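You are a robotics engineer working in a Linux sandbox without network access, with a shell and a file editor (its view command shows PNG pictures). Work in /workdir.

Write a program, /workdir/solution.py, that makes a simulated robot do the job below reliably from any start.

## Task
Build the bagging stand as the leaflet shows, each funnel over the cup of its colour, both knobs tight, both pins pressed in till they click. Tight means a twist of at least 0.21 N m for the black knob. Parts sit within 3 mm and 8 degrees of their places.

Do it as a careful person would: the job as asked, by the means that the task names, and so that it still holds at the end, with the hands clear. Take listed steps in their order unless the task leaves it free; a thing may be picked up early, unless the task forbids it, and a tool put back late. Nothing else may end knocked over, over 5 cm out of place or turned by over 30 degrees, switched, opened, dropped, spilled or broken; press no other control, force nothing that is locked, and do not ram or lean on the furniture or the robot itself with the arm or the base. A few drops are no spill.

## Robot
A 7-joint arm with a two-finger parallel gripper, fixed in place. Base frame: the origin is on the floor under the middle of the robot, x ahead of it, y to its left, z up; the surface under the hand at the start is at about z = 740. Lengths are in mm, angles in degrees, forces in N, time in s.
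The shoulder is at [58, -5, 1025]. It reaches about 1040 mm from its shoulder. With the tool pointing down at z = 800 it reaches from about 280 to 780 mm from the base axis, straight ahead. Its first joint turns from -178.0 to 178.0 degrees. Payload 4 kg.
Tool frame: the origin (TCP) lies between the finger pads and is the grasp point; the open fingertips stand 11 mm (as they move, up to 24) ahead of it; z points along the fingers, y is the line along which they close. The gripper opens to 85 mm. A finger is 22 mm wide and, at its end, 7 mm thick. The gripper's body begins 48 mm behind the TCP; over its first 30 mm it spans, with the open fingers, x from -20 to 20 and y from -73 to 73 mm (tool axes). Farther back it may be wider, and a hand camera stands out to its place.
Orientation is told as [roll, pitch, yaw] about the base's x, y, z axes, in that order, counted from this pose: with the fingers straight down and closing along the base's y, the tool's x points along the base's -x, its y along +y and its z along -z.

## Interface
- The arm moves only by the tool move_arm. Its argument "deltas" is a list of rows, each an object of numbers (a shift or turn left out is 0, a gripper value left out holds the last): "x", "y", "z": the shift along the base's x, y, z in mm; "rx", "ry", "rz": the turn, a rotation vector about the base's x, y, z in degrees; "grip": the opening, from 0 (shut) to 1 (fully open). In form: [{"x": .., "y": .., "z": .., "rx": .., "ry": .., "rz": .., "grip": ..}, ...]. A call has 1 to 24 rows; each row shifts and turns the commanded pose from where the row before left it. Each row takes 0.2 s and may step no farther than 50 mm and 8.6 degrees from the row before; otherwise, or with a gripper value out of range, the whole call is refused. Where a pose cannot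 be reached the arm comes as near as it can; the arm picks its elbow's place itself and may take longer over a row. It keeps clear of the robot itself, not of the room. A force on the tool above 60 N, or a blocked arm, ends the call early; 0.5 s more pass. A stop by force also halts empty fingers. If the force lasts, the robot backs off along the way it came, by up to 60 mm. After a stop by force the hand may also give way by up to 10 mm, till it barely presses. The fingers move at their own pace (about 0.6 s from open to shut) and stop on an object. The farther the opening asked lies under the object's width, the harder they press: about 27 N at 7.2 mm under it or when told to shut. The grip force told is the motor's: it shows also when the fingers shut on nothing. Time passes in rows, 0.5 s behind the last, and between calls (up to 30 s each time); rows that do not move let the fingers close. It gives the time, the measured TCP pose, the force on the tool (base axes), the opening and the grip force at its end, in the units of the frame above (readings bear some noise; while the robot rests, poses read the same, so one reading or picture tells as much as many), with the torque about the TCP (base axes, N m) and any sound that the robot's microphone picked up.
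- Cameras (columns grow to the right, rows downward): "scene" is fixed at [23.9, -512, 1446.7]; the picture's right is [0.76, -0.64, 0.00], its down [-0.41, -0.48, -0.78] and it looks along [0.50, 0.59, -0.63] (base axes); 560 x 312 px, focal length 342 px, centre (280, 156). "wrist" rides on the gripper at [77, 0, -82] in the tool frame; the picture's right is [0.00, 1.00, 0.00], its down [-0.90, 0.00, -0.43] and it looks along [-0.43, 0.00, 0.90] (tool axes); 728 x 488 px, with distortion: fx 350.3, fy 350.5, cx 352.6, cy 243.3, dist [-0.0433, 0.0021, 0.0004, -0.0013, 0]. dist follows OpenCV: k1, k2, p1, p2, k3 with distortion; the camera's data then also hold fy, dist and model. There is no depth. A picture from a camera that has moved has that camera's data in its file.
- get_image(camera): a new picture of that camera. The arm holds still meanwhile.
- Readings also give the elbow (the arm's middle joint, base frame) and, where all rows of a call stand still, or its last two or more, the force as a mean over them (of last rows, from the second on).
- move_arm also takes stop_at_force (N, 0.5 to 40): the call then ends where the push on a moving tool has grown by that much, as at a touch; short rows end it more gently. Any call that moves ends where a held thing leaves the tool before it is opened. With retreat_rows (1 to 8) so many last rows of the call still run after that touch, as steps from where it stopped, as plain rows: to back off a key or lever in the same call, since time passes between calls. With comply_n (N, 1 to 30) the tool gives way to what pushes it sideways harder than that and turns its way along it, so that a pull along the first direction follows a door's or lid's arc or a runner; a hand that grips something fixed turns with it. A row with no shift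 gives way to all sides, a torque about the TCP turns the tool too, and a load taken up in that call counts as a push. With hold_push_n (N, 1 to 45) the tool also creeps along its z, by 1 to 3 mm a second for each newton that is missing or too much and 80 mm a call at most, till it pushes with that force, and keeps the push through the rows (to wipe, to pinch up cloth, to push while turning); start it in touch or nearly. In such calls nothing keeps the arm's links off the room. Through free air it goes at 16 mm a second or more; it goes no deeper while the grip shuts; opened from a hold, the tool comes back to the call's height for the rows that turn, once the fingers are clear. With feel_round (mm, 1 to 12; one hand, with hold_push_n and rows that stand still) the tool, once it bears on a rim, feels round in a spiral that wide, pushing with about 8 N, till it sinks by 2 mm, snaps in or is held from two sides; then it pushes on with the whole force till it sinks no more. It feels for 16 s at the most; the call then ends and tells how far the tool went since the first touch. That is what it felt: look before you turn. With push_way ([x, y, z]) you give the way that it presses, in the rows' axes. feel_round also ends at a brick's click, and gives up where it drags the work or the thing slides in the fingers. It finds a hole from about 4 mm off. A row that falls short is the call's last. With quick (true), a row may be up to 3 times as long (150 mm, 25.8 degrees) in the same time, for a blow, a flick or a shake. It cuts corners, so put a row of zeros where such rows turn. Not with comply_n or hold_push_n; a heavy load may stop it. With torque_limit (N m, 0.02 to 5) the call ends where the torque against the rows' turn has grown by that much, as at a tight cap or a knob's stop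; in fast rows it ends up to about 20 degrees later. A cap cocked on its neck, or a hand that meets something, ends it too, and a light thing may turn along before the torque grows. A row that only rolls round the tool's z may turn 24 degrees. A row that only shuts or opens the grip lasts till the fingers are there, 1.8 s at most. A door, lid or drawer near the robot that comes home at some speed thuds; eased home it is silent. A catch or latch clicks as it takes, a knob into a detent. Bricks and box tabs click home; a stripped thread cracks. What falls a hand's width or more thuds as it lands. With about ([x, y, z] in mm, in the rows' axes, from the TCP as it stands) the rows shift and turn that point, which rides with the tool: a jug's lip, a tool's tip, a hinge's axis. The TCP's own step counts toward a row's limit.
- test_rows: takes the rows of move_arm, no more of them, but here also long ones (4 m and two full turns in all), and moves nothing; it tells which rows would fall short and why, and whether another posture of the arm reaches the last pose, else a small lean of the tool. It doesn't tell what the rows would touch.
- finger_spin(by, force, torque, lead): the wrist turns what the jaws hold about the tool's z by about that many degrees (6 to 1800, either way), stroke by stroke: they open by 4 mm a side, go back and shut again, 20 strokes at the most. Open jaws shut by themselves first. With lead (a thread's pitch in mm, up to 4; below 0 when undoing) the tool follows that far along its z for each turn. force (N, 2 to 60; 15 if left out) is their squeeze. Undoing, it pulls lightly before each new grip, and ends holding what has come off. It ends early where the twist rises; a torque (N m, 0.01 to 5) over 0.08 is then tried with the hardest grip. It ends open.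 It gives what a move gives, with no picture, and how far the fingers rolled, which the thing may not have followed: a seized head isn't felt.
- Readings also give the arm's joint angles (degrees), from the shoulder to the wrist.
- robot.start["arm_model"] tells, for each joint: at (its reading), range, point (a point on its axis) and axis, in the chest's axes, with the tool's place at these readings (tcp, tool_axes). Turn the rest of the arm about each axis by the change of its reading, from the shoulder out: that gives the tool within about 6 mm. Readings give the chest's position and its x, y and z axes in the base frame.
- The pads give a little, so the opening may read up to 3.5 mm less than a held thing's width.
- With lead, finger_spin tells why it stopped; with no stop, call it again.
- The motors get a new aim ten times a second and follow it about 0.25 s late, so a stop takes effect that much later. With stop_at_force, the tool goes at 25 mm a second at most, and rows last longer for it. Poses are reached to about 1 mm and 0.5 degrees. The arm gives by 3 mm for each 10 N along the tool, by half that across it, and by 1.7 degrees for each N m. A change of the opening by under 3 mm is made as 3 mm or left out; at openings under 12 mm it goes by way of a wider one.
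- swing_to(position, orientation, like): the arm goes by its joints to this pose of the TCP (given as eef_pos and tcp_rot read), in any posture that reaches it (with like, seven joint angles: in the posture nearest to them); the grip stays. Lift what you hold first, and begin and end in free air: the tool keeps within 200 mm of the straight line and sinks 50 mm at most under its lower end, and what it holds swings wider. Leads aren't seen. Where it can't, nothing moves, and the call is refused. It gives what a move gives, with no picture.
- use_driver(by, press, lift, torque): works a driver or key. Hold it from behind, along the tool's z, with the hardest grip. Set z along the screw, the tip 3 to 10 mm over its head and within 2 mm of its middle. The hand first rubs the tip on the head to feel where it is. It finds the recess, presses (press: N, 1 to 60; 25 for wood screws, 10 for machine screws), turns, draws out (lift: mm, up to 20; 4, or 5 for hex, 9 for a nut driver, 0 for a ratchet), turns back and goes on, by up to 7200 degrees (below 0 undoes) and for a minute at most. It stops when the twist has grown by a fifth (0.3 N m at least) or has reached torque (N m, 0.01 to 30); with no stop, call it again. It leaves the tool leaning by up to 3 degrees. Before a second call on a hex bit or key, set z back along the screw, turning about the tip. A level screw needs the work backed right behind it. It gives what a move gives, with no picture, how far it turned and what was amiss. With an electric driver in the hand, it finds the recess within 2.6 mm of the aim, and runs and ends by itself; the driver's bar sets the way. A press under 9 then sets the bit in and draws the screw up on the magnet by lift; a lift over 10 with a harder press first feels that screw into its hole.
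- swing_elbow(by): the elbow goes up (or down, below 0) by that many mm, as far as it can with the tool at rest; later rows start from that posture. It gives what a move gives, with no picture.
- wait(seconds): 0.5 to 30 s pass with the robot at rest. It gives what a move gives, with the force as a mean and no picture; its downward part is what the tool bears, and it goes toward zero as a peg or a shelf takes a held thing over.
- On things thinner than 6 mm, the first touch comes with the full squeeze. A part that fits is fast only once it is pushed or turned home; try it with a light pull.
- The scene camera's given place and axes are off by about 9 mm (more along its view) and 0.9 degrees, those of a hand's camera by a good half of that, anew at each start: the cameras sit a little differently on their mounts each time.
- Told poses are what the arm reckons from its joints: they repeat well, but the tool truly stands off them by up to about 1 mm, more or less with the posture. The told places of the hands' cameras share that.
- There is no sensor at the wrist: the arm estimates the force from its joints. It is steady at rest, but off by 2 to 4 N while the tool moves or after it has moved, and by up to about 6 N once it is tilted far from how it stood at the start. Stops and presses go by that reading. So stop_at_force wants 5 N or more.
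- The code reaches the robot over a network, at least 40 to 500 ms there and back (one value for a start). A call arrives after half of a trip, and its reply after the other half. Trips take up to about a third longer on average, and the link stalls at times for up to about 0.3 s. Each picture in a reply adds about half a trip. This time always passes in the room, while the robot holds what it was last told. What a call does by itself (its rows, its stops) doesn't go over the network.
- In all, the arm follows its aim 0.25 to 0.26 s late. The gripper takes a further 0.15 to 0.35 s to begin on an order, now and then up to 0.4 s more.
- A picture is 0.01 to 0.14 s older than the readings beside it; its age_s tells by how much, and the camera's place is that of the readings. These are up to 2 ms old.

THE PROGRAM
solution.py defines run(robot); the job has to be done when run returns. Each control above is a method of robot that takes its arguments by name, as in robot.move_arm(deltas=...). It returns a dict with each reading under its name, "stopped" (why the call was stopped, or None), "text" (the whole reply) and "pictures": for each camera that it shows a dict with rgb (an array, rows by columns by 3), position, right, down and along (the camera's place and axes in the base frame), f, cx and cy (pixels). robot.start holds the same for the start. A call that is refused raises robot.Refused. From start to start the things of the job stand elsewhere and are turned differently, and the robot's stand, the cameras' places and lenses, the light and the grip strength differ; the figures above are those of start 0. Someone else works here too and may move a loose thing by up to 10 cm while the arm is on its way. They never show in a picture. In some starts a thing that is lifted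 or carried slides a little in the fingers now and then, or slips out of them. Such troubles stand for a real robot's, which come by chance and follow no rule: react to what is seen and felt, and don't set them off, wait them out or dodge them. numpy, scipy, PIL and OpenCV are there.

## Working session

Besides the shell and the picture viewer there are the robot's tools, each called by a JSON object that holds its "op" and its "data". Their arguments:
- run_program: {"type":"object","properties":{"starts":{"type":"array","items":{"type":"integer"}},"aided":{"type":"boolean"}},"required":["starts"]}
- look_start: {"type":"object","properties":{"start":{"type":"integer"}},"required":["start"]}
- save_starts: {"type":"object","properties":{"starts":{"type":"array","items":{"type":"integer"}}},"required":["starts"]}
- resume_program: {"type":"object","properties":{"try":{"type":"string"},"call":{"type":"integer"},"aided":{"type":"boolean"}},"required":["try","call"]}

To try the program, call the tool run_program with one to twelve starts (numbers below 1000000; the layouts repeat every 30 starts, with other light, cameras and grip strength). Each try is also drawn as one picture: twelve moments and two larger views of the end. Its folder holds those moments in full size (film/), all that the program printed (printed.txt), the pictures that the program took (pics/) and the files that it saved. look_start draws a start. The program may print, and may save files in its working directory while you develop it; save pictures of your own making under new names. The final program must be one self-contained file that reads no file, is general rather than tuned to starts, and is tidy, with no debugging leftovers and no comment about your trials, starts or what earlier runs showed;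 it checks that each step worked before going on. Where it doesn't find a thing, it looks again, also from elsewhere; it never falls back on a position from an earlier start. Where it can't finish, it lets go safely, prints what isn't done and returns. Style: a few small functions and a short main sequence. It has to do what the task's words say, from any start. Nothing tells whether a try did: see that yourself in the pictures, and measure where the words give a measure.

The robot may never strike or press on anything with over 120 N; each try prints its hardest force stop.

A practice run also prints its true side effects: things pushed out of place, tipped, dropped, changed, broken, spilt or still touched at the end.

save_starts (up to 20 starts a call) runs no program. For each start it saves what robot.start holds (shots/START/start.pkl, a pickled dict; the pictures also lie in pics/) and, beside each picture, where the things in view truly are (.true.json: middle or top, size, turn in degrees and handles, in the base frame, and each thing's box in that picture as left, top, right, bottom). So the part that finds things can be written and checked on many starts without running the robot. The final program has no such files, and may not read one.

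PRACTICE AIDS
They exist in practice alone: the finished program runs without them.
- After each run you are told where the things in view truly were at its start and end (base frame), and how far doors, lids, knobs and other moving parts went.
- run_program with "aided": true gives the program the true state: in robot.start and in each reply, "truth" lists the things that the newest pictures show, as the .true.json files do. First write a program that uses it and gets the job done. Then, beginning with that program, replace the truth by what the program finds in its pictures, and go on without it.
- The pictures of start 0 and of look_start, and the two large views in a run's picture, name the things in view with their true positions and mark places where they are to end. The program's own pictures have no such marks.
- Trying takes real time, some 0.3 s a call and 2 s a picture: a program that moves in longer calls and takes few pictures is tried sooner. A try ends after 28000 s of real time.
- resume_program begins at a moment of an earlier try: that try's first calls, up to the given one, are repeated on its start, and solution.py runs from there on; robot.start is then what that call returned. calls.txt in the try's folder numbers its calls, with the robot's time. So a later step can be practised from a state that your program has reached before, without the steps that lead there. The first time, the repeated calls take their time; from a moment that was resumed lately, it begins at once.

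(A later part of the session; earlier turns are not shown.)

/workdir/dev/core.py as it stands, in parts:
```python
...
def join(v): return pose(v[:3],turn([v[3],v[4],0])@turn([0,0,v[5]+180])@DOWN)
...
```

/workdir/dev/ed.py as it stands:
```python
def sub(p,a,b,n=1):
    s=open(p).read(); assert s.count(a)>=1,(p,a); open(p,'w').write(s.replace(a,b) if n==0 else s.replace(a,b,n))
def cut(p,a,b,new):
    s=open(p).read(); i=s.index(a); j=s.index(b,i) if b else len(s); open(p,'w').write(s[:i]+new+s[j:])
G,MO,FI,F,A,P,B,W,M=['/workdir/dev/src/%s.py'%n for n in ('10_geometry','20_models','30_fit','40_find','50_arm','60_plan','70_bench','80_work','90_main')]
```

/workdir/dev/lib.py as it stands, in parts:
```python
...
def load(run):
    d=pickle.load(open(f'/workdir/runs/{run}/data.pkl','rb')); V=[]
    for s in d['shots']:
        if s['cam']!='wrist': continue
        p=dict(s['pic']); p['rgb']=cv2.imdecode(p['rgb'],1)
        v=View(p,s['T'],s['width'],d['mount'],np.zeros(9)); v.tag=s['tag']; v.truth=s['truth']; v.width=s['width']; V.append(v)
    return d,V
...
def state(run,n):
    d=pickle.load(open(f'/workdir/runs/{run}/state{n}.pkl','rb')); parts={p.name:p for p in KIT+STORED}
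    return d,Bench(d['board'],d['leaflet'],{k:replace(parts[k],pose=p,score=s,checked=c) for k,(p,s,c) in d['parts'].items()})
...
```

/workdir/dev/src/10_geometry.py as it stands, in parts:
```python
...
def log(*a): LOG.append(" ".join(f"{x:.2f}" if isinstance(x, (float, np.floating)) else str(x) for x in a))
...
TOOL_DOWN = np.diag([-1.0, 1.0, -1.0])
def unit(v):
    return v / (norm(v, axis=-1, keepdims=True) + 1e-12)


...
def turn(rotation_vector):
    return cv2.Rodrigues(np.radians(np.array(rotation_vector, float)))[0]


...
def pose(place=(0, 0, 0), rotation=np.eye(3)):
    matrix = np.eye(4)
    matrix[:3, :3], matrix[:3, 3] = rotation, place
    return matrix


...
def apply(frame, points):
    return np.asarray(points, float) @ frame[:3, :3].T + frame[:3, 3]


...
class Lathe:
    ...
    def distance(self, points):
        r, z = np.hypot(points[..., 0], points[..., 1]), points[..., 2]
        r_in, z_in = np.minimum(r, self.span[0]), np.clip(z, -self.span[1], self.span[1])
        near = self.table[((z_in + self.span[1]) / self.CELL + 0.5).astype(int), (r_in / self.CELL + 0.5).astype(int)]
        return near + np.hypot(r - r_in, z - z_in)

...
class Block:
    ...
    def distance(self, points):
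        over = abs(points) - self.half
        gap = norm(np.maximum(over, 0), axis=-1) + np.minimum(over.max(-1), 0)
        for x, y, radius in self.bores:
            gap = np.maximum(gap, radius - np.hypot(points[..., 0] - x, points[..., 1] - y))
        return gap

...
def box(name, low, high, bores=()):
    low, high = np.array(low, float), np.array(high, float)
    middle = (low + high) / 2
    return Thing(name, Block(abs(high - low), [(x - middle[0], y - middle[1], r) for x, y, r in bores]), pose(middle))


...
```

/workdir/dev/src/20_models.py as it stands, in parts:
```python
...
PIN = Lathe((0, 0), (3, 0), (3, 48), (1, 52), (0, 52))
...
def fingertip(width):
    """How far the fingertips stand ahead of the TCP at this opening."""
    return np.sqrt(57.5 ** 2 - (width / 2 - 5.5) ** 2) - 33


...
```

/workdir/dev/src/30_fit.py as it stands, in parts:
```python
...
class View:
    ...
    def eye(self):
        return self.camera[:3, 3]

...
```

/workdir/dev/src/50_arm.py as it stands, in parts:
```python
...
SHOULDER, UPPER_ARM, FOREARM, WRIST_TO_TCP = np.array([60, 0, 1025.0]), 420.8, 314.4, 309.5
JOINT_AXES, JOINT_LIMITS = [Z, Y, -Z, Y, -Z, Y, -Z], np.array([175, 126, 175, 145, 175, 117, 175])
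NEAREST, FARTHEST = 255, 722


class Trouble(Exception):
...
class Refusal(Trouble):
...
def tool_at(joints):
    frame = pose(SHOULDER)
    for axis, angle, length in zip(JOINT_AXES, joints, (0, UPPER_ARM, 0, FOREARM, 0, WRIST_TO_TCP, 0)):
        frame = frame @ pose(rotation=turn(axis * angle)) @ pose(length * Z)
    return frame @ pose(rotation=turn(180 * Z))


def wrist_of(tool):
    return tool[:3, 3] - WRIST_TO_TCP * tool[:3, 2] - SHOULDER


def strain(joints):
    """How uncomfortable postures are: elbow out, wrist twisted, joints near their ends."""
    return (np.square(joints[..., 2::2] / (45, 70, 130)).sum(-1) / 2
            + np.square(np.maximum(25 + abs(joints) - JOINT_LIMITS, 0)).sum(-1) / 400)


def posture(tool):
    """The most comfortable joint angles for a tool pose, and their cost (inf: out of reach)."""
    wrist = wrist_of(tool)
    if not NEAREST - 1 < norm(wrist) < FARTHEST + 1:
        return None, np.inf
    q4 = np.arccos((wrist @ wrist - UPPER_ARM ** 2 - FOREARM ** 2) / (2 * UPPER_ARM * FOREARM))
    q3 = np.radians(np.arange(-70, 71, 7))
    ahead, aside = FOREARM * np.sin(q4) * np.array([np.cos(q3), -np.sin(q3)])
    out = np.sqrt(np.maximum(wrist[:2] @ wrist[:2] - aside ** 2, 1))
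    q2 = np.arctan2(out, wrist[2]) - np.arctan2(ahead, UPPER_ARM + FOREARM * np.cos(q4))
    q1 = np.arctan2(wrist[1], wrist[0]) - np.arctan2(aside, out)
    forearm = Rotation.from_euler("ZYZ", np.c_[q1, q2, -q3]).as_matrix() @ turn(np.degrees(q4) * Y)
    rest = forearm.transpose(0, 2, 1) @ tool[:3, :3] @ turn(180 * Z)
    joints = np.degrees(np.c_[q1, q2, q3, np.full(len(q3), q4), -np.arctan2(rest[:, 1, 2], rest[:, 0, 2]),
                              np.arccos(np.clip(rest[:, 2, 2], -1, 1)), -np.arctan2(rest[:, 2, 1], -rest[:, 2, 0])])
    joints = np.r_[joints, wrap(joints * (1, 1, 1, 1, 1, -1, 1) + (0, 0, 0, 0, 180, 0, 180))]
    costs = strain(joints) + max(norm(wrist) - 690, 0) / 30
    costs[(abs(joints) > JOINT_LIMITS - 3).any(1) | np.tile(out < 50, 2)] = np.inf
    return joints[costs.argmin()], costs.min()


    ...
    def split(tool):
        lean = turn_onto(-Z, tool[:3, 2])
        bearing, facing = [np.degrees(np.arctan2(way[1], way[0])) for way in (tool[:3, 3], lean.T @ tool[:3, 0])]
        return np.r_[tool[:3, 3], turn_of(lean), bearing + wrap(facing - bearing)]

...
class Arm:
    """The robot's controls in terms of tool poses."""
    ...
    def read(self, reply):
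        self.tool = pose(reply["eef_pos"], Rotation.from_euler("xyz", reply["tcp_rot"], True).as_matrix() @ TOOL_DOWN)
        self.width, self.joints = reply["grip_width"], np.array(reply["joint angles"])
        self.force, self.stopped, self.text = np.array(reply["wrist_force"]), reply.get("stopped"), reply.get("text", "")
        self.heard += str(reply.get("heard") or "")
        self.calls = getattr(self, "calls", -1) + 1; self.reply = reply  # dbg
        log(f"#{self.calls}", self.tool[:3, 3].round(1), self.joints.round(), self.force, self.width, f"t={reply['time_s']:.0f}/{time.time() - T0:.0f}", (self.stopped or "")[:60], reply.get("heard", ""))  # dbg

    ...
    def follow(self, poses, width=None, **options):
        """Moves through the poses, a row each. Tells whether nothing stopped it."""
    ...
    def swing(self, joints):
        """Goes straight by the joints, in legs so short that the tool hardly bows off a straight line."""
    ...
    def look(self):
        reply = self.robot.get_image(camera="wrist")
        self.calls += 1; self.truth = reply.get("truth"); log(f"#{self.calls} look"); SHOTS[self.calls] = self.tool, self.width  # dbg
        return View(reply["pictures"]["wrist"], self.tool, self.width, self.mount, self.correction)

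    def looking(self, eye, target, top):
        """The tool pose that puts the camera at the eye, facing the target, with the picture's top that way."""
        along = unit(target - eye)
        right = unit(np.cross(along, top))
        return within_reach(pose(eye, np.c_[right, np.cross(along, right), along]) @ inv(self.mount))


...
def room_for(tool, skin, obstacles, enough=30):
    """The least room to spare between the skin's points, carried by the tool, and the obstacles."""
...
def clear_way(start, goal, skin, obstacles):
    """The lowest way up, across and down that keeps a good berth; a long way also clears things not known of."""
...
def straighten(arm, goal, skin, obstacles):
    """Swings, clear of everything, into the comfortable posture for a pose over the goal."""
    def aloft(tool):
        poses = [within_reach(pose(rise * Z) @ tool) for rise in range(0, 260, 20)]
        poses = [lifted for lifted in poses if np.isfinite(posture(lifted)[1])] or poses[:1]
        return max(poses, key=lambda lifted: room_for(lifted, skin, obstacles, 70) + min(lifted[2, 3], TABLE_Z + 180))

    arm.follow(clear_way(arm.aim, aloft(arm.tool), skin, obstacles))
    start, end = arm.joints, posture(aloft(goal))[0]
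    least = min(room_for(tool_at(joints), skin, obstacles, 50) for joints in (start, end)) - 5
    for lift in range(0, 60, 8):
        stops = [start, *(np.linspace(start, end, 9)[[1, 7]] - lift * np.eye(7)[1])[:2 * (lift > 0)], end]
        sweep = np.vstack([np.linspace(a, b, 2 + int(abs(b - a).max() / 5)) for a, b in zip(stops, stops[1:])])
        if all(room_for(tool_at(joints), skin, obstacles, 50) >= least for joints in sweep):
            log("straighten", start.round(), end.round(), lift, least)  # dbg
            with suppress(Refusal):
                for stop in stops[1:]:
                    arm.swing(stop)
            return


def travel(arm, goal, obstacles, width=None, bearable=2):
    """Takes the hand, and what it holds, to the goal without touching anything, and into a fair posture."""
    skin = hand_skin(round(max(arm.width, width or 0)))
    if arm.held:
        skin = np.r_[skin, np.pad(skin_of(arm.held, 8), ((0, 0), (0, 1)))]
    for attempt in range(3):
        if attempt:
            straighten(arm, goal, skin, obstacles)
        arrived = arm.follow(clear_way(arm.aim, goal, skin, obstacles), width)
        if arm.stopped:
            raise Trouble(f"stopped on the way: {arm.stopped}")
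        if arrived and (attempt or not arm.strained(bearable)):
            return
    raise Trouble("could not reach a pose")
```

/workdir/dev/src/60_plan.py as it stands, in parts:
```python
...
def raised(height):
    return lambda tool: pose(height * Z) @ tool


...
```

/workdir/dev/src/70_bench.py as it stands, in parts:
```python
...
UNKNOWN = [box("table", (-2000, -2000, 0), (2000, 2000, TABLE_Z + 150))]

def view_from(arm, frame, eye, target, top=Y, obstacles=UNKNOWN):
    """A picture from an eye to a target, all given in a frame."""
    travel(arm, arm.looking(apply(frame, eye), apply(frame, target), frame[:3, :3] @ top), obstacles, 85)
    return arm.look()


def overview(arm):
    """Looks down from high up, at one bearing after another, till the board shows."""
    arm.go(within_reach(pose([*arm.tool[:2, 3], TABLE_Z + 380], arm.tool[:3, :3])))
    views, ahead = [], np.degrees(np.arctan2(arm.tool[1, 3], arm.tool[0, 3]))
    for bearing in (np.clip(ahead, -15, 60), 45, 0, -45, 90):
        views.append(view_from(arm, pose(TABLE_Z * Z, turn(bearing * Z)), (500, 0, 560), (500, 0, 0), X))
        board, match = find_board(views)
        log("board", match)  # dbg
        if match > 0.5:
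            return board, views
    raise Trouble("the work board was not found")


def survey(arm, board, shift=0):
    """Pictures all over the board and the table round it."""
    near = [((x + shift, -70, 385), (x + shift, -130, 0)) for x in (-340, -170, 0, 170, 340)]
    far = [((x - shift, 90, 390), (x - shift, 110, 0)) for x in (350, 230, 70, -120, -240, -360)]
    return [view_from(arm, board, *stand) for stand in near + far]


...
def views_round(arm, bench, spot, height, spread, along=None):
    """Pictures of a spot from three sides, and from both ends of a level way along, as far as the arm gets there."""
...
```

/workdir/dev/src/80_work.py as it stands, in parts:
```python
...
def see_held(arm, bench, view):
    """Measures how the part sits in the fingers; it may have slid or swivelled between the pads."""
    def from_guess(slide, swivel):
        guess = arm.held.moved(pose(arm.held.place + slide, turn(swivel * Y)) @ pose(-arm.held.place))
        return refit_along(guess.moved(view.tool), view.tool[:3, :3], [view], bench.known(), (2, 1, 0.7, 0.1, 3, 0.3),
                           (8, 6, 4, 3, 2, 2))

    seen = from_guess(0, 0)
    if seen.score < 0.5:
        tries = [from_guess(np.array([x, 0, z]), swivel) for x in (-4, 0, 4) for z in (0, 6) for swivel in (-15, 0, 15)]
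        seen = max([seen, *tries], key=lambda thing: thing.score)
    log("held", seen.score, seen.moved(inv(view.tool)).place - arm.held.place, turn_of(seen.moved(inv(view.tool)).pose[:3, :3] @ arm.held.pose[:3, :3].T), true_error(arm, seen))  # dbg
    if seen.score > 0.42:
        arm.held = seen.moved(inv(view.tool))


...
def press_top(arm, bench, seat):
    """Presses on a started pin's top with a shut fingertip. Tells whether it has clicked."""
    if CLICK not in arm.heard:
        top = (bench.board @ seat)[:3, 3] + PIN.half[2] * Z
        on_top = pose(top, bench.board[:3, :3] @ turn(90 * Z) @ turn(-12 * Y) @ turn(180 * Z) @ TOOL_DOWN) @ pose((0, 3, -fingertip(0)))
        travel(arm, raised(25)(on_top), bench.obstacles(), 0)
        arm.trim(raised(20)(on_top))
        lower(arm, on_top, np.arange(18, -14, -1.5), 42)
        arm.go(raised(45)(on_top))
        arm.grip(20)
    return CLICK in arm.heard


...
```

View /tmp/a.png

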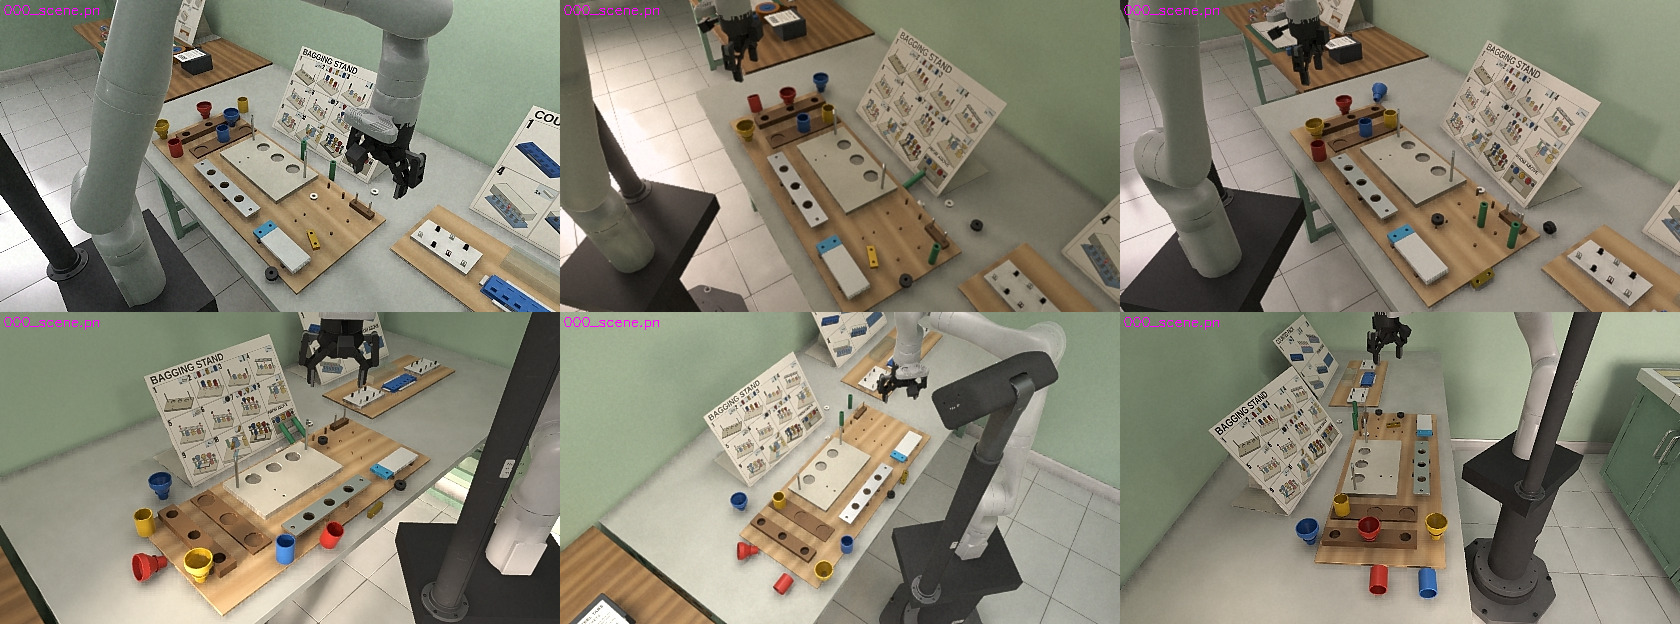

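```bash
cd /workdir; python - <<'E'
import json,numpy as np
def ray(s,u,v):
    d=json.load(open(f'shots/{s}/pics/000_scene.json')); r=np.array(d['along'])+np.array(d['right'])*(u-d['cx'])/d['f']+np.array(d['down'])*(v-d['cy'])/d['f']
    return np.array(d['position']),r/np.linalg.norm(r)
def tri(obs):
    A=np.zeros((3,3));b=np.zeros(3)
    for o in obs:
        p,r=ray(*o); M=np.eye(3)-np.outer(r,r); A+=M;b+=M@p
    x=np.linalg.solve(A,b); return x.round(),[round(np.linalg.norm(np.cross(x-ray(*o)[0],ray(*o)[1]))) for o in obs]
print(tri([(0,66,268),(18,436,296),(7,410,180),(10,370,280)]))
# head in start 10, assuming above the foot
for u,v in ((372,85),(392,122),(498,60),(482,40),(462,75),(425,150)):
    p,r=ray(10,u,v)
    print((u,v),[ (p+r*(z-p[2])/r[2]).round().tolist() for z in (1400,1500,1600)])
E
```

```text
(array([-59., 168., 747.]), [11, 20, 13, 11])
(372, 85) [[102.0, 221.0, 1400.0], [6.0, 270.0, 1500.0], [-90.0, 319.0, 1600.0]]
(392, 122) [[1.0, 215.0, 1400.0], [-78.0, 265.0, 1500.0], [-157.0, 315.0, 1600.0]]
(498, 60) [[124.0, -63.0, 1400.0], [24.0, 34.0, 1500.0], [-75.0, 131.0, 1600.0]]
(482, 40) [[191.0, -60.0, 1400.0], [80.0, 36.0, 1500.0], [-30.0, 133.0, 1600.0]]
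(462, 75) [[95.0, 31.0, 1400.0], [1.0, 112.0, 1500.0], [-94.0, 194.0, 1600.0]]
(425, 150) [[-72.0, 179.0, 1400.0], [-139.0, 236.0, 1500.0], [-205.0, 292.0, 1600.0]]
```

```bash
cd /workdir; python - <<'E'
import json,numpy as np,glob
rows=[]
for s in range(30):
    for cam in('scene',):
        t=json.load(open(f'shots/{s}/pics/000_{cam}.true.json')); t=t if isinstance(t,list) else t.get('things',t)
        for o in t:
            if any(k in o['name'] for k in('cup','funnel','tube','knob','washer','keeper')) and 'bridge' not in o['name'] and 'centre' in o:
                c=o['centre']; rows.append((c[0],c[1],round(np.hypot(c[0]-60,c[1])),s,o['name'],o.get('tilt')))
for r in sorted(rows)[:14]: print(r)
print()
for r in sorted(rows,key=lambda r:r[2])[:10]: print(r)
E
for r in runs/027*; do echo $r; grep -c straighten $r/log.txt; grep -E "REFUSED|TROUBLE|straighten" $r/log.txt | cut -c1-170; done
```

```text
(-87.0, 674.0, 690, 23, 'yellow stand funnel', 71)
(-74.0, 633.0, 647, 7, 'blue catch cup', 90)
(-39.0, 663.0, 670, 11, 'red catch cup', 90)
(-30.0, 559.0, 566, 4, 'red catch cup', 0)
(-22.0, 655.0, 660, 18, 'yellow stand funnel', 0)
(-22.0, 697.0, 702, 4, 'yellow stand funnel', 71)
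(-4.0, 511.0, 515, 29, 'yellow stand funnel', 0)
(-1.0, 762.0, 764, 18, 'red stand funnel', 71)
(2.0, 711.0, 713, 19, 'blue catch cup', 90)
(6.0, 709.0, 711, 7, 'red catch cup', 90)
(8.0, 489.0, 492, 26, 'blue catch cup', 0)
(11.0, 517.0, 519, 7, 'yellow stand funnel', 0)
(13.0, 611.0, 613, 6, 'yellow stand funnel', 71)
(17.0, 503.0, 505, 19, 'red catch cup', 0)

(282.0, 29.0, 224, 22, 'red catch cup', 18)
(282.0, 88.0, 239, 17, 'red catch cup', 17)
(289.0, -170.0, 285, 0, 'black knob', 10)
(261.0, 208.0, 289, 6, 'red catch cup', 17)
(288.0, 192.0, 298, 18, 'black knob', 10)
(287.0, 195.0, 299, 10, 'black knob', 46)
(196.0, 269.0, 301, 18, 'brass keeper bar', 90)
(190.0, 278.0, 307, 3, 'blue catch cup', 17)
(352.0, 123.0, 317, 23, 'brass keeper bar', 0)
(351.0, 128.0, 318, 10, 'brass keeper bar', 20)
runs/027_start122
2
TROUBLE stopped on the way: stopped in row 5: the held thing left the tool; the commanded pose is now the measured one
straighten [  46.   31.  -21.  123.   98.   57. -144.] [ 61.  29.   0. 123. -83. -46.  34.] 8 45.00
straighten [   9.   45.  -51.   75. -146.  -75.  150.] [35. 36.  0. 76.  0. 68. -5.] 0 45.00
REFUSED move_arm None
TROUBLE move_arm was refused: 42 is not a number from 0.5 to 40
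REFUSED move_arm None
TROUBLE move_arm was refused: 42 is not a number from 0.5 to 40
REFUSED move_arm None
TROUBLE move_arm was refused: 42 is not a number from 0.5 to 40
REFUSED move_arm None
TROUBLE move_arm was refused: 42 is not a number from 0.5 to 40
REFUSED move_arm None
TROUBLE move_arm was refused: 42 is not a number from 0.5 to 40
REFUSED move_arm None
TROUBLE move_arm was refused: 42 is not a number from 0.5 to 40
REFUSED move_arm None
TROUBLE move_arm was refused: 42 is not a number from 0.5 to 40
REFUSED move_arm None
TROUBLE move_arm was refused: 42 is not a number from 0.5 to 40
REFUSED move_arm None
TROUBLE move_arm was refused: 42 is not a number from 0.5 to 40
REFUSED move_arm None
TROUBLE move_arm was refused: 42 is not a number from 0.5 to 40
runs/027_start130
3
straighten [134. -53.  55.  84.  58. 117. 175.] [-0. -5.  0. 90.  0. 70.  0.] 0 45
TROUBLE stopped on the way: stopped in row 4: the held thing left the tool; the commanded pose is now the measured one
straighten [  23.   28.  -52.  111. -135.  -40.  133.] [ 61.  19.   0. 112.   5.  31. -11.] 0 45.00
TROUBLE stopped on the way: stopped in row 9: the held thing left the tool; the commanded pose is now the measured one
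straighten [ 108.   90.  160.  132.  121. -112. -108.] [ 82.  -1.   0. 131.  46.  50. -75.] 0 45
runs/027_start134
10
straighten [  55.   68. -111.  135.   78.  117. -118.] [117.   9.   7. 136.  59.  36. -87.] 0 45
REFUSED swing_to [116.95038778625842, 9.094742188455319, 7.0, 136.11696005403977, 59.304995271729474, 36.05803608727206, -86.84932418202476]
straighten [ 72.  40. -74. 130.  64.  92. -96.] [117.   9.   7. 136.  59.  36. -87.] 0 45
REFUSED swing_to [94.72519389312922, 24.69737109422766, -33.4, 133.2084800270199, 61.902497635864734, 64.07901804363603, -91.62466209101238]
straighten [ 73.  40. -74. 130.  64.  92. -96.] [109.   5.   0. 134.  52.  37. -78.] 0 45
REFUSED swing_to [90.79362969588192, 22.56883147630395, -36.75, 132.14229110124523, 58.01275292886375, 64.5054724241383, -87.19948740035454]
straighten [ 73.  40. -74. 130.  64.  92. -96.] [109.   5.   0. 134.  52.  37. -78.] 0 45
REFUSED swing_to [90.79362969588192, 22.56883147630395, -36.75, 132.14229110124523, 58.01275292886375, 64.5054724241383, -87.19948740035454]
straighten [ 73.  40. -74. 130.  64.  92. -96.] [107.  -3.   0. 127.  37.  45. -60.] 0 45
REFUSED swing_to [90.10400565987501, 18.690345863862152, -36.75, 128.43546180857902, 50.88849022672362, 68.79240991585755, -78.34756673287102]
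straighten [ 73.  40. -74. 130.  64.  92. -96.] [107.  -3.   0. 127.  37.  45. -60.] 0 45
REFUSED swing_to [90.10400565987501, 18.690345863862152, -36.75, 128.43546180857902, 50.88849022672362, 68.79240991585755, -78.34756673287102]
straighten [ 73.  40. -74. 130.  64.  92. -96.] [ 80.   6.   0. 128.   8.  27. -19.] 0 45
straighten [  41.   68.  -80.  102.  -90. -110.  175.] [86. 31.  7. 93. 35. 65. 67.] 40 25.02
REFUSED swing_to [80.55644206431154, -4.284512846693119, -3.875, 93.82158006008298, 19.403708563730277, 42.74108868294255, 80.7847857502953]
straighten [138.   9.  61. 105.   3.  26.  89.] [86. 31.  7. 93. 35. 65. 67.] 0 45
REFUSED swing_to [86.17879093064177, 31.046271032350724, 7.0, 92.71037721152341, 35.04709550140603, 64.57552992336292, 67.26832657176605]
straighten [-23.  31. -56. 101.  29.  63.  92.] [ 10.  22.  -7. 104.   3.  55. 116.] 0 45
runs/027_start138
20
straighten [  56.   68. -112.  133.   81.  115. -109.] [127.  10.   7. 137.  60.  36. -89.] 0 45
REFUSED swing_to [103.08074389249994, 29.271518482685032, -32.733333333333334, 135.32402202215582, 67.36035409960823, 62.111718736749566, -95.85521434611361]
straighten [  73.   58.  -96.  129.   71.  111. -102.] [127.  10.   7. 137.  60.  36. -89.] 0 45
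REFUSED swing_to [99.81055791937496, 34.22863886201377, -44.4, 132.7930165166169, 65.59526557470618, 73.15878905256217, -95.6664107595852]
straighten [  73.   58.  -96.  129.   71.  111. -102.] [125.   6.   7. 135.  52.  36. -79.] 0 45
REFUSED swing_to [99.0537995219878, 32.04900730177863, -44.3, 131.77016535075688, 61.37895889180044, 73.24889088339013, -90.82954802489078]
straighten [  73.   58.  -96.  129.   71.  111. -102.] [125.   6.   7. 135.  52.  36. -79.] 0 45
REFUSED swing_to [99.0537995219878, 32.04900730177863, -44.3, 131.77016535075688, 61.37895889180044, 73.24889088339013, -90.82954802489078]
straighten [  73.   58.  -96.  129.   71.  111. -102.] [117.  -3.   0. 127.  38.  45. -62.] 0 45
REFUSED swing_to [95.13538742140872, 27.999422070735687, -47.8, 128.13375988277306, 54.422148912477354, 77.8045238378643, -82.15009754845096]
straighten [  73.   58.  -96.  129.   71.  111. -102.] [117.  -3.   0. 127.  38.  45. -62.] 0 45
REFUSED swing_to [95.13538742140872, 27.999422070735687, -47.8, 128.13375988277306, 54.422148912477354, 77.8045238378643, -82.15009754845096]
straighten [  73.   58.  -96.  129.   71.  111. -102.] [ 90.   7.   0. 129.   9.  26. -20.] 0 45
TROUBLE the left tube is not where it was
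straighten [ 63.  31.  -7.  97.  49.  38. -52.] [ 78.  29.  14.  96.  30.  34. -36.] 0 45.00
straighten [ 77.  30.  14.  98.  32.  31. -38.] [ 78.  29.  14.  96.  30.  34. -36.] 0 45.00
straighten [ 73.  29.   9.  96.  29.  35. -34.] [ 77.  30.  14.  97.  26.  31. -33.] 0 45.00
TROUBLE could not reach a pose
straighten [  50.   70.  -92.   91.  -88. -118.  176.] [96. 42.  7. 66. 29. 84. 68.] 56 28.01
REFUSED swing_to [56.14698639675891, 10.749114825039499, -79.8875, 88.0993093026857, -73.72746186908302, -92.26747904363621, 162.2776931517121]
TROUBLE could not reach a pose
straighten [  51.   70.  -92.   91.  -89. -118.  175.] [96. 42.  7. 66. 29. 84. 68.] 40 27.76
REFUSED swing_to [74.6269523886562, 16.984401887638242, -42.20625, 77.74133255939992, -28.658616541790558, -17.154926652726743, 121.9969260309924]
straighten [ 64.  29. -66.  87. -90. -91. 175.] [96. 42.  7. 66. 29. 84. 68.] 0 45
straighten [  56.   67. -106.  136.   72.  116. -128.] [113.   6.   0. 136.  50.  47. -92.] 0 45
REFUSED swing_to [84.02928719942543, 36.808513295760974, -53.05, 135.85948030820703, 61.10522437354464, 81.37547473233681, -110.1365552313616]
straighten [  56.   67. -106.  136.   72.  116. -128.] [113.   6.   0. 136.  50.  47. -92.] 0 45
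REFUSED swing_to [84.07928719942542, 36.808513295760974, -52.95, 135.80948030820701, 61.10522437354464, 81.32547473233682, -110.1365552313616]
straighten [  56.   67. -106.  136.   72.  116. -128.] [110.   1.   0. 141.  49.  43. -91.] 0 45
REFUSED swing_to [110.36240547931189, 0.6856273872258599, 0.0, 140.53289046204702, 49.17714002323114, 43.44047767047293, -90.98420310475296]
straighten [  56.   67. -106.  136.   72.  116. -128.] [110.   1.   0. 141.  49.  43. -91.] 0 45
REFUSED swing_to [110.36240547931189, 0.6856273872258599, 0.0, 140.53289046204702, 49.17714002323114, 43.44047767047293, -90.98420310475296]
straighten [  56.   67. -106.  136.   72.  116. -128.] [100. -10.  -7. 138.  39.  49. -76.] 0 45
REFUSED swing_to [100.39814043421067, -9.734427087033058, -7.0, 138.16018361685843, 38.61438379079152, 48.6116652572143, -75.98160738976038]
straighten [  56.   67. -106.  136.   72.  116. -128.] [100. -10.  -7. 138.  39.  49. -76.] 0 45
REFUSED swing_to [100.39814043421067, -9.734427087033058, -7.0, 138.16018361685843, 38.61438379079152, 48.6116652572143, -75.98160738976038]
straighten [ -22.   68. -102.  119.   94.   69.  -60.] [  9.  19. -21. 121. -23.   9.  39.] 8 45
```

```bash
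cd /workdir; cat > /tmp/m.py <<'E'
exec(open('/workdir/dev/lib.py').read())
import re
def links(q):
    f=pose(SHOULDER); P=[f[:3,3]]
    for axis,a,l in zip(JOINT_AXES,q,(0,UPPER_ARM,0,FOREARM,0,WRIST_TO_TCP,0)):
        f=f@pose(rotation=turn(axis*a))@pose(l*Z)
        if l: P.append(f[:3,3])
    return np.array(P)
def seg(p,a,b):
    a,b=np.array(a,float),np.array(b,float); t=np.clip((p-a)@(b-a)/((b-a)@(b-a)),0,1); return norm(p-a-t[:,None]*(b-a),axis=1)
def ds(q):
    P=links(q); out=[]
    for a,b in zip(P,P[1:]):
        p=np.linspace(a,b,12); out+=[seg(p,(-60,170,740),(-60,170,1500)).min(),seg(p,(-20,60,1510),(-20,280,1510)).min()]
    return np.array(out)
Q=[]
for f in _g.glob('/workdir/runs/02[1-8]*/log.txt'):
    for l in open(f):
        m=re.match(r'#\d+ \[.*?\] \[(.*?)\]',l)
        if m: Q.append(np.array(m.group(1).split(),float))
Q=np.unique(np.array(Q),axis=0); Q=Q[Q[:,0]>40]; D=np.array([ds(q) for q in Q]); print(len(Q),'up-mast up-head fore-mast fore-head hand-mast hand-head')
for k in range(6):
    i=np.argsort(D[:,k])[:2]
    for j in i: print(k,Q[j],D[j].round())
print('refused')
for q in ([117,9,7,136,59,36,0],[94,24,-33,133,61,64,0],[107,-3,0,127,37,45,0],[117,9,7,125,59,36,0],[90.8,22.6,-36.75,132,58,64,0],[90.1,18.7,-36.75,128,51,69,0],[84,36.8,-53,136,61,81,0],[100,-10,-7,138,39,49,0],[110,1,0,141,49,43,0],[80.6,-4.3,-3.9,93.8,19,43,81],[56,10.7,-80,88,-74,-92,162],[74.6,17,-42,78,-29,-17,122]): print(q,ds(q).round())
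print('ok')
for q in ([87,10,-3,120,37,46,0],[96,42,7,66,29,84,68],[90,7,0,129,9,26,0],[82,-1,0,131,46,50,0]): print(q,ds(q).round())
E
python /tmp/m.py
```

```text
1298 up-mast up-head fore-mast fore-head hand-mast hand-head
0 [113.  44.   9.  86.  36.  30. -42.] [ 45. 185.  99. 185. 340. 452.]
0 [ 108.   90.  160.  132.  121. -112. -108.] [ 62. 485. 136. 281. 142. 281.]
1 [138.   9.  61. 105.   3.  26.  89.] [145.  78. 102.  78. 220. 211.]
1 [ 94.   8.  -4. 105.  18.  57.  19.] [161. 102.  99. 102. 190. 205.]
2 [ 95.  -2. -11. 125.  36.  45. -58.] [208. 128.  67. 121.  85. 236.]
2 [ 96.  -2. -10. 125.  36.  45. -58.] [208. 128.  67. 121.  85. 236.]
3 [138.   9.  61. 105.   3.  26.  89.] [145.  78. 102.  78. 220. 211.]
3 [ 94.   8.  -4. 105.  18.  57.  19.] [161. 102.  99. 102. 190. 205.]
4 [  56.   68. -111.  135.   78.  117. -118.] [195. 440.  81. 337.  81. 337.]
4 [  56.   67. -106.  136.   72.  116. -128.] [195. 435.  83. 351.  83. 354.]
5 [ 59.  29. -79.  87. -72. -93. 162.] [191. 219. 155. 135. 216. 175.]
5 [ 66.  11. -34.  96. -28. -22. 122.] [181. 134. 132. 133. 222. 187.]
refused
[117, 9, 7, 136, 59, 36, 0] [143.  86.  50.  86.  68. 327.]
[94, 24, -33, 133, 61, 64, 0] [108. 121.  57. 121.  84. 380.]
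[107, -3, 0, 127, 37, 45, 0] [208. 135.  65. 126.  77. 241.]
[117, 9, 7, 125, 59, 36, 0] [143.  86.  50.  86. 104. 288.]
[90.8, 22.6, -36.75, 132, 58, 64, 0] [118. 124.  56. 124.  85. 368.]
[90.1, 18.7, -36.75, 128, 51, 69, 0] [125. 118.  51. 118.  95. 340.]
[84, 36.8, -53, 136, 61, 81, 0] [137. 182.  71. 182.  72. 414.]
[100, -10, -7, 138, 39, 49, 0] [208. 176.  65. 159.  65. 266.]
[110, 1, 0, 141, 49, 43, 0] [201. 114.  55. 114.  55. 312.]
[80.6, -4.3, -3.9, 93.8, 19, 43, 81] [208. 135. 134. 105. 183. 122.]
[56, 10.7, -80, 88, -74, -92, 162] [195. 143.  40.  71. 130.  97.]
[74.6, 17, -42, 78, -29, -17, 122] [161. 140. 116.  91. 233. 152.]
ok
[87, 10, -3, 120, 37, 46, 0] [157. 110. 124. 110. 189. 287.]
[96, 42, 7, 66, 29, 84, 68] [102. 180. 143. 180. 420. 406.]
[90, 7, 0, 129, 9, 26, 0] [169. 105. 120. 105. 156. 304.]
[82, -1, 0, 131, 46, 50, 0] [208. 122. 143. 122. 164. 289.]
```

```bash
cd /workdir; for r in runs/027*; do echo $r; grep -E "^plan|^held" $r/log.txt | sed -E 's/^plan ([a-z]+( [a-z]+)?) (True|False).*/\n\1 \3:/; s/held //; s/ +/ /g; s/([0-9]\.[0-9])[0-9]/\1/g; s/\| truth//; s/tilt /t/' | tr '\n' ';' | sed 's/;;/\n/g' | grep -E "pin|keeper|washer|pad|t163" | cut -c1-420; echo; done
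```

```text
runs/027_start122
left washer False:;0.6 [ 0.8 -0.0 -0.3] [ 0. -6.6 0.0]  [-0. -0.2 -0.2] t0
left washer True:;0.6 [-0.6 0.0 0.8] [ 0. 1.5 -0. ]  [1. 1. 1.2] t0
right washer False:;0.5 [1.5 0.1 0.6 ] [-0.0 8.8 -0.0]  [-0.2 -0.3 -1.3] t1
right washer True:;0.5 [-0.7 -0.0 0.5] [-0.0 1.8 -0. ]  [0.6 0.3 0.9] t0
far pin True:;0.5 [-1.5 0.4 6.0] [ 0.0 -13.3 0.0]  [1.4 1.9 6.7] t1;0.7 [ 4.4 -0.6 6.0] [-0.0 -4.1 -0.3 ]  [-4.3 -5.5 10.8] t14;0.7 [ 2.1 -0.5 0.1] [ 0. -1.4 -0.0]  [-5.8 -6.8 9.4] t19;

runs/027_start130
left washer False:;0.5 [-0.2 -0.0 0.1] [ 0. -0.2 0.0]  [-0.8 0.8 -0.1] t2
left washer True:;0.6 [-1.1 0.1 0.7] [-0. 1.7 -0. ]  [-0.9 1.7 1.3] t0
right washer True:;0.6 [-1.5 0.0 0.7 ] [-0. 1.3 0.0]  [0.9 2. 1.7] t0
far pin True:;0.5 [-0.4 0.2 0.2 ] [0.0 1.8 0.0]  [-0.1 2.3 2.1] t1
near pin True:;0.5 [-0.2 0.1 0.3] [-0.0 0.9 -0. ]  [-0.4 1.8 1.5] t1
pad True:;0.7 [-1.0 0.0 0.2] [ 0.0 -1.4 0.0]  [-1. 1.2 1.8] t6
keeper True:
keeper True:;0.7 [-0.7 -0.0 1.2] [-0.0 1.2 0.2]  [0.1 0.8 1.2] t2;

runs/027_start134
left washer False:;0.7 [-0.1 0.1 0.1] [ 0.0 -0.6 -0.1]  [ 0.2 0.1 -0.2] t1
left washer True:;0.5 [-2.3 -0.0 5.0] [ 0. -4.0 0. ]  [2.1 3.4 4.2] t0;0.5 [ 0.2 0.1 -0.3] [0. 0.6 0. ]  [2.2 3.2 4.9] t4
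right washer True:;0.6 [-1.2 0.1 0.9] [-0. 0.3 -0. ]  [1.4 1.4 1.4] t0
far pin True:;0.5 [0.2 0.2 0.3] [-0.0 1.6 -0.0]  [ 0.5 0.6 -0.2] t1
near pin True:;0.5 [-0.0 0.0 0.3] [-0.0 1.0 -0. ]  [ 23.6 24.1 -22.1] t2
pad True:;0.6 [-1.3 -0.3 0.9] [ 0.0 -0.3 0.4]  [-0.2 0.4 1.2] t6;0.6 [-0. -0.0 0.0] [0.0 0.0 0.0]  [-0.2 0.1 2.1] t5
keeper False:;0.7 [-0.8 0.0 1.9] [-0.0 -1.3 0.1 ]  [ 1. -0. 2.1] t0
keeper True:;0.6 [-0.2 -0.1 0.7] [-0.0 0.9 0.2]  [1.1 0.9 0.3] t0;

runs/027_start138
left washer False:;0.7 [0.1 0.5 0.2] [-0.0 -0.4 0.0]  [-0.5 1.3 -0.9] t1
left washer True:;0.6 [-0.7 -0.2 0.8] [-0. 0.2 0. ]  [0.6 1.2 0.8] t0;0.6 [-0.4 -0.0 0.6] [-0. -0.4 -0. ]  [1.1 2.1 1.4] t0
right washer True:;0.6 [-0.1 -0.1 1.1] [ 0. -0.5 0. ]  [1.5 1.4 1.8] t0
far pin True:;0.5 [ 0.3 -0.0 0.0] [0.0 2.5 0.0]  [0.3 0.6 0.5] t2;0.6 [-0.0 -0.0 0.0] [0. 0.0 0. ]  [0.6 1.4 0.8] t1
near pin True:;0.6 [-0.1 -0.0 0.0] [-0.0 0.3 -0. ]  [0.1 1.7 1.2] t1
pad True:;0.6 [-1.0 0. 1.0] [ 0.0 -0.4 0. ]  [-1.3 0.3 2.1] t6
keeper False:;0.7 [ 0.0 -0.9 0.5] [-0.0 15.8 0.1]  [-0. -0.9 5.5] t163
keeper True:;0.7 [-0.7 -0.1 1.2] [-0.0 -1.8 0.3]  [1.5 0.2 2.3] t180;0.7 [-0.2 -0.0 0.2] [-0.0 -0.1 0.0]  [0.9 0.7 2. ] t178;
```

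```bash
cd /workdir; cat > /tmp/e.py <<'E'
exec(open('/workdir/dev/ed.py').read())
sub(A,'''NEAREST, FARTHEST = 255, 722
''','''NEAREST, FARTHEST = 255, 722
MAST = [box("mast", (-105, 145, 700), (-58, 192, 1500)), box("head", (-60, 70, 1490), (10, 280, 1560))]
''')
sub(A,'''def posture(tool):''','''def mast_room(joints, tool):
    """The room between the arm's links and the robot's own mast."""
    bearing, stoop = np.radians(joints[..., 0]), np.radians(joints[..., 1])
    elbow = UPPER_ARM * np.stack([np.sin(stoop) * np.cos(bearing), np.sin(stoop) * np.sin(bearing), np.cos(stoop)], -1)
    corners = np.broadcast_arrays(0 * X, elbow, wrist_of(tool), tool[:3, 3] - SHOULDER)
    points = SHOULDER + np.concatenate(np.linspace(corners[:-1], corners[1:], 7))
    return np.minimum(*[part.distance(points).min(0) for part in MAST]) - 45


def posture(tool):''')
sub(A,'''    costs = strain(joints) + max(norm(wrist) - 690, 0) / 30
    costs[(abs(joints) > JOINT_LIMITS - 3).any(1) | np.tile(out < 50, 2)] = np.inf
''','''    room = mast_room(joints, tool) if wrist[0] < 200 else 50
    costs = strain(joints) + max(norm(wrist) - 690, 0) / 30 + np.maximum(45 - room, 0) / 20
    costs[(abs(joints) > JOINT_LIMITS - 3).any(1) | np.tile(out < 50, 2) | (room < 5)] = np.inf
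''')
cut(A,'''    least = min(room_for(tool_at(joints), skin, obstacles, 50)''','''def travel(''','''    least = min(room_at(start), room_at(end)) - 5
    for lift, away in sorted(itertools.product(range(0, 60, 8), (0, 25, 50)), key=sum):
        detour = np.linspace(start, end, 9)[[1, 7]] - (away, lift, 0, 0, 0, 0, 0)
        stops = [start, *detour, end] if lift or away else [start, end]
        sweep = np.vstack([np.linspace(a, b, 2 + int(abs(b - a).max() / 5)) for a, b in zip(stops, stops[1:])])
        if all(room_at(joints) >= least for joints in sweep):
            log("straighten", start.round(), end.round(), lift, away, least)  # dbg
            with suppress(Refusal):
                for stop in stops[1:]:
                    arm.swing(stop)
            return


''')
sub(A,'''    arm.follow(clear_way(arm.aim, aloft(arm.tool), skin, obstacles))
    start, end = arm.joints, posture(aloft(goal))[0]
''','''    def room_at(joints):
        return min(room_for(tool_at(joints), skin, obstacles, 50), 20 + mast_room(joints, tool_at(joints)))

    arm.follow(clear_way(arm.aim, aloft(arm.tool), skin, obstacles))
    start, end = arm.joints, posture(aloft(goal))[0]
    if end is None:
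        return
''')
cut(B,'def view_from(','def overview(','''def view_from(arm, frame, eye, target, top=Y, obstacles=UNKNOWN):
    """A picture from an eye to a target, all given in a frame; from farther out where the arm would be cramped."""
    eye, target, top = apply(frame, eye), apply(frame, target), frame[:3, :3] @ top
    tools = [arm.looking(eye + shift * unit(X + unit(target * (1, 1, 0))), target, top) for shift in range(0, 121, 20)]
    costs = [max(posture(tool)[1], 1.2) + k / 4 for k, tool in enumerate(tools)]
    travel(arm, tools[np.argmin(costs)], obstacles, 85)
    return arm.look()


''')
cut(W,'''    if seen.score < 0.5:
        tries''','''    log("held"''','''    if seen.score < 0.5 and seen.shape is not PIN:
        tries = [from_guess(np.array([x, 0, z]), swivel) for x in (-4, 0, 4) for z in (0, 6) for swivel in (-15, 0, 15)]
        seen = max([seen, *tries], key=lambda thing: thing.score + 0.15 * (thing is seen))
''')
cut(W,'''        on_top = pose(top''','''        travel(arm, raised(25)(on_top)''','''        leaning = bench.board[:3, :3] @ turn(90 * Z) @ turn(-12 * Y) @ turn(180 * Z) @ TOOL_DOWN
        on_top = pose(top, leaning) @ pose((0, 3, -fingertip(0)))
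''')
sub(W,'np.arange(18, -14, -1.5), 42)','np.arange(18, -14, -1.5), 40)')
E
python /tmp/e.py; cat > /tmp/t.py <<'E'
exec(open('/workdir/dev/lib.py').read())
for run in ('027_start134','027_start122','027_start130','021_start37'):
    d,bench=state(run,0)
    class A_: mount=d['mount']; looking=Arm.looking
    arm=A_(); out=[]
    def view_from(arm, frame, eye, target, top=Y, obstacles=UNKNOWN):
        eye, target, top = apply(frame, eye), apply(frame, target), frame[:3, :3] @ top
        tools = [arm.looking(eye + shift * unit(X + unit(target * (1, 1, 0))), target, top) for shift in range(0, 121, 20)]
        c=[posture(t)[1] for t in tools]; k=np.argmin([max(x,1.2)+i/4 for i,x in enumerate(c)]); out.append(f'{c[0]:.1f}>{k}:{c[k]:.1f}'); 
    survey(arm,bench.board); survey(arm,bench.board,45); print(run,bench.board[:2,3],' '.join(out)); out.clear()
    for spot in ((111,349,760),(200,270,760),(282,29,760),(-87,674,760),(8,489,760),(289,-170,760)):
        views_round(arm,bench,np.array(spot,float),215,65,Y); print('   ',spot,' '.join(out)); out.clear()
t=time.time(); T=pose((100,400,800),TOOL_DOWN)
for _ in range(200): posture(T)
print((time.time()-t)/200)
E
python /tmp/t.py | awk 'NR<=8 || /start/ || /^0/'
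```

```text
027_start134 [374.59 346.75] 0.3>0:0.3 0.2>0:0.2 0.0>0:0.0 0.0>0:0.0 0.1>0:0.1 0.1>0:0.1 0.1>0:0.1 0.0>0:0.0 0.0>0:0.0 0.1>0:0.1 0.1>0:0.1 0.3>0:0.3 0.0>0:0.0 0.0>0:0.0 0.1>0:0.1 0.1>0:0.1 0.1>0:0.1 0.1>0:0.1 0.0>0:0.0 0.1>0:0.1 0.1>0:0.1 0.1>0:0.1
    (111, 349, 760) inf>3:1.2 1.2>0:1.2 inf>3:1.2 0.0>0:0.0 inf>0:inf
    (200, 270, 760) inf>4:0.8 inf>1:1.1 inf>4:0.9 0.1>0:0.1 inf>6:1.5
    (282, 29, 760) inf>5:0.8 inf>3:0.9 inf>5:0.8 1.5>1:1.0 inf>2:1.1
    (-87, 674, 760) 1.0>0:1.0 0.1>0:0.1 0.1>0:0.1 1.1>0:1.1 0.7>0:0.7
    (8, 489, 760) 2.0>1:1.3 0.1>0:0.1 0.9>0:0.9 0.0>0:0.0 inf>6:1.8
    (289, -170, 760) inf>4:0.9 inf>2:0.7 inf>3:1.4 inf>4:1.2 0.3>0:0.3
027_start122 [445.05 346.59] 0.1>0:0.1 0.1>0:0.1 0.0>0:0.0 0.1>0:0.1 0.1>0:0.1 0.1>0:0.1 0.1>0:0.1 0.0>0:0.0 0.0>0:0.0 0.1>0:0.1 0.1>0:0.1 0.1>0:0.1 0.0>0:0.0 0.0>0:0.0 0.1>0:0.1 0.1>0:0.1 0.1>0:0.1 0.1>0:0.1 0.0>0:0.0 0.0>0:0.0 0.1>0:0.1 0.1>0:0.1
027_start130 [375.38 345.62] 0.3>0:0.3 0.2>0:0.2 0.0>0:0.0 0.0>0:0.0 0.1>0:0.1 0.1>0:0.1 0.1>0:0.1 0.0>0:0.0 0.0>0:0.0 0.1>0:0.1 0.1>0:0.1 0.3>0:0.3 0.0>0:0.0 0.0>0:0.0 0.1>0:0.1 0.1>0:0.1 0.1>0:0.1 0.1>0:0.1 0.0>0:0.0 0.1>0:0.1 0.1>0:0.1 0.1>0:0.1
021_start37 [304.38 417.19] 0.3>0:0.3 0.3>0:0.3 0.0>0:0.0 0.0>0:0.0 0.1>0:0.1 0.1>0:0.1 0.0>0:0.0 0.0>0:0.0 0.1>0:0.1 0.1>0:0.1 0.2>0:0.2 0.2>0:0.2 0.3>0:0.3 0.0>0:0.0 0.0>0:0.0 0.1>0:0.1 0.1>0:0.1 0.0>0:0.0 0.0>0:0.0 0.1>0:0.1 0.1>0:0.1 0.6>0:0.6
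0.0003367161750793457
```

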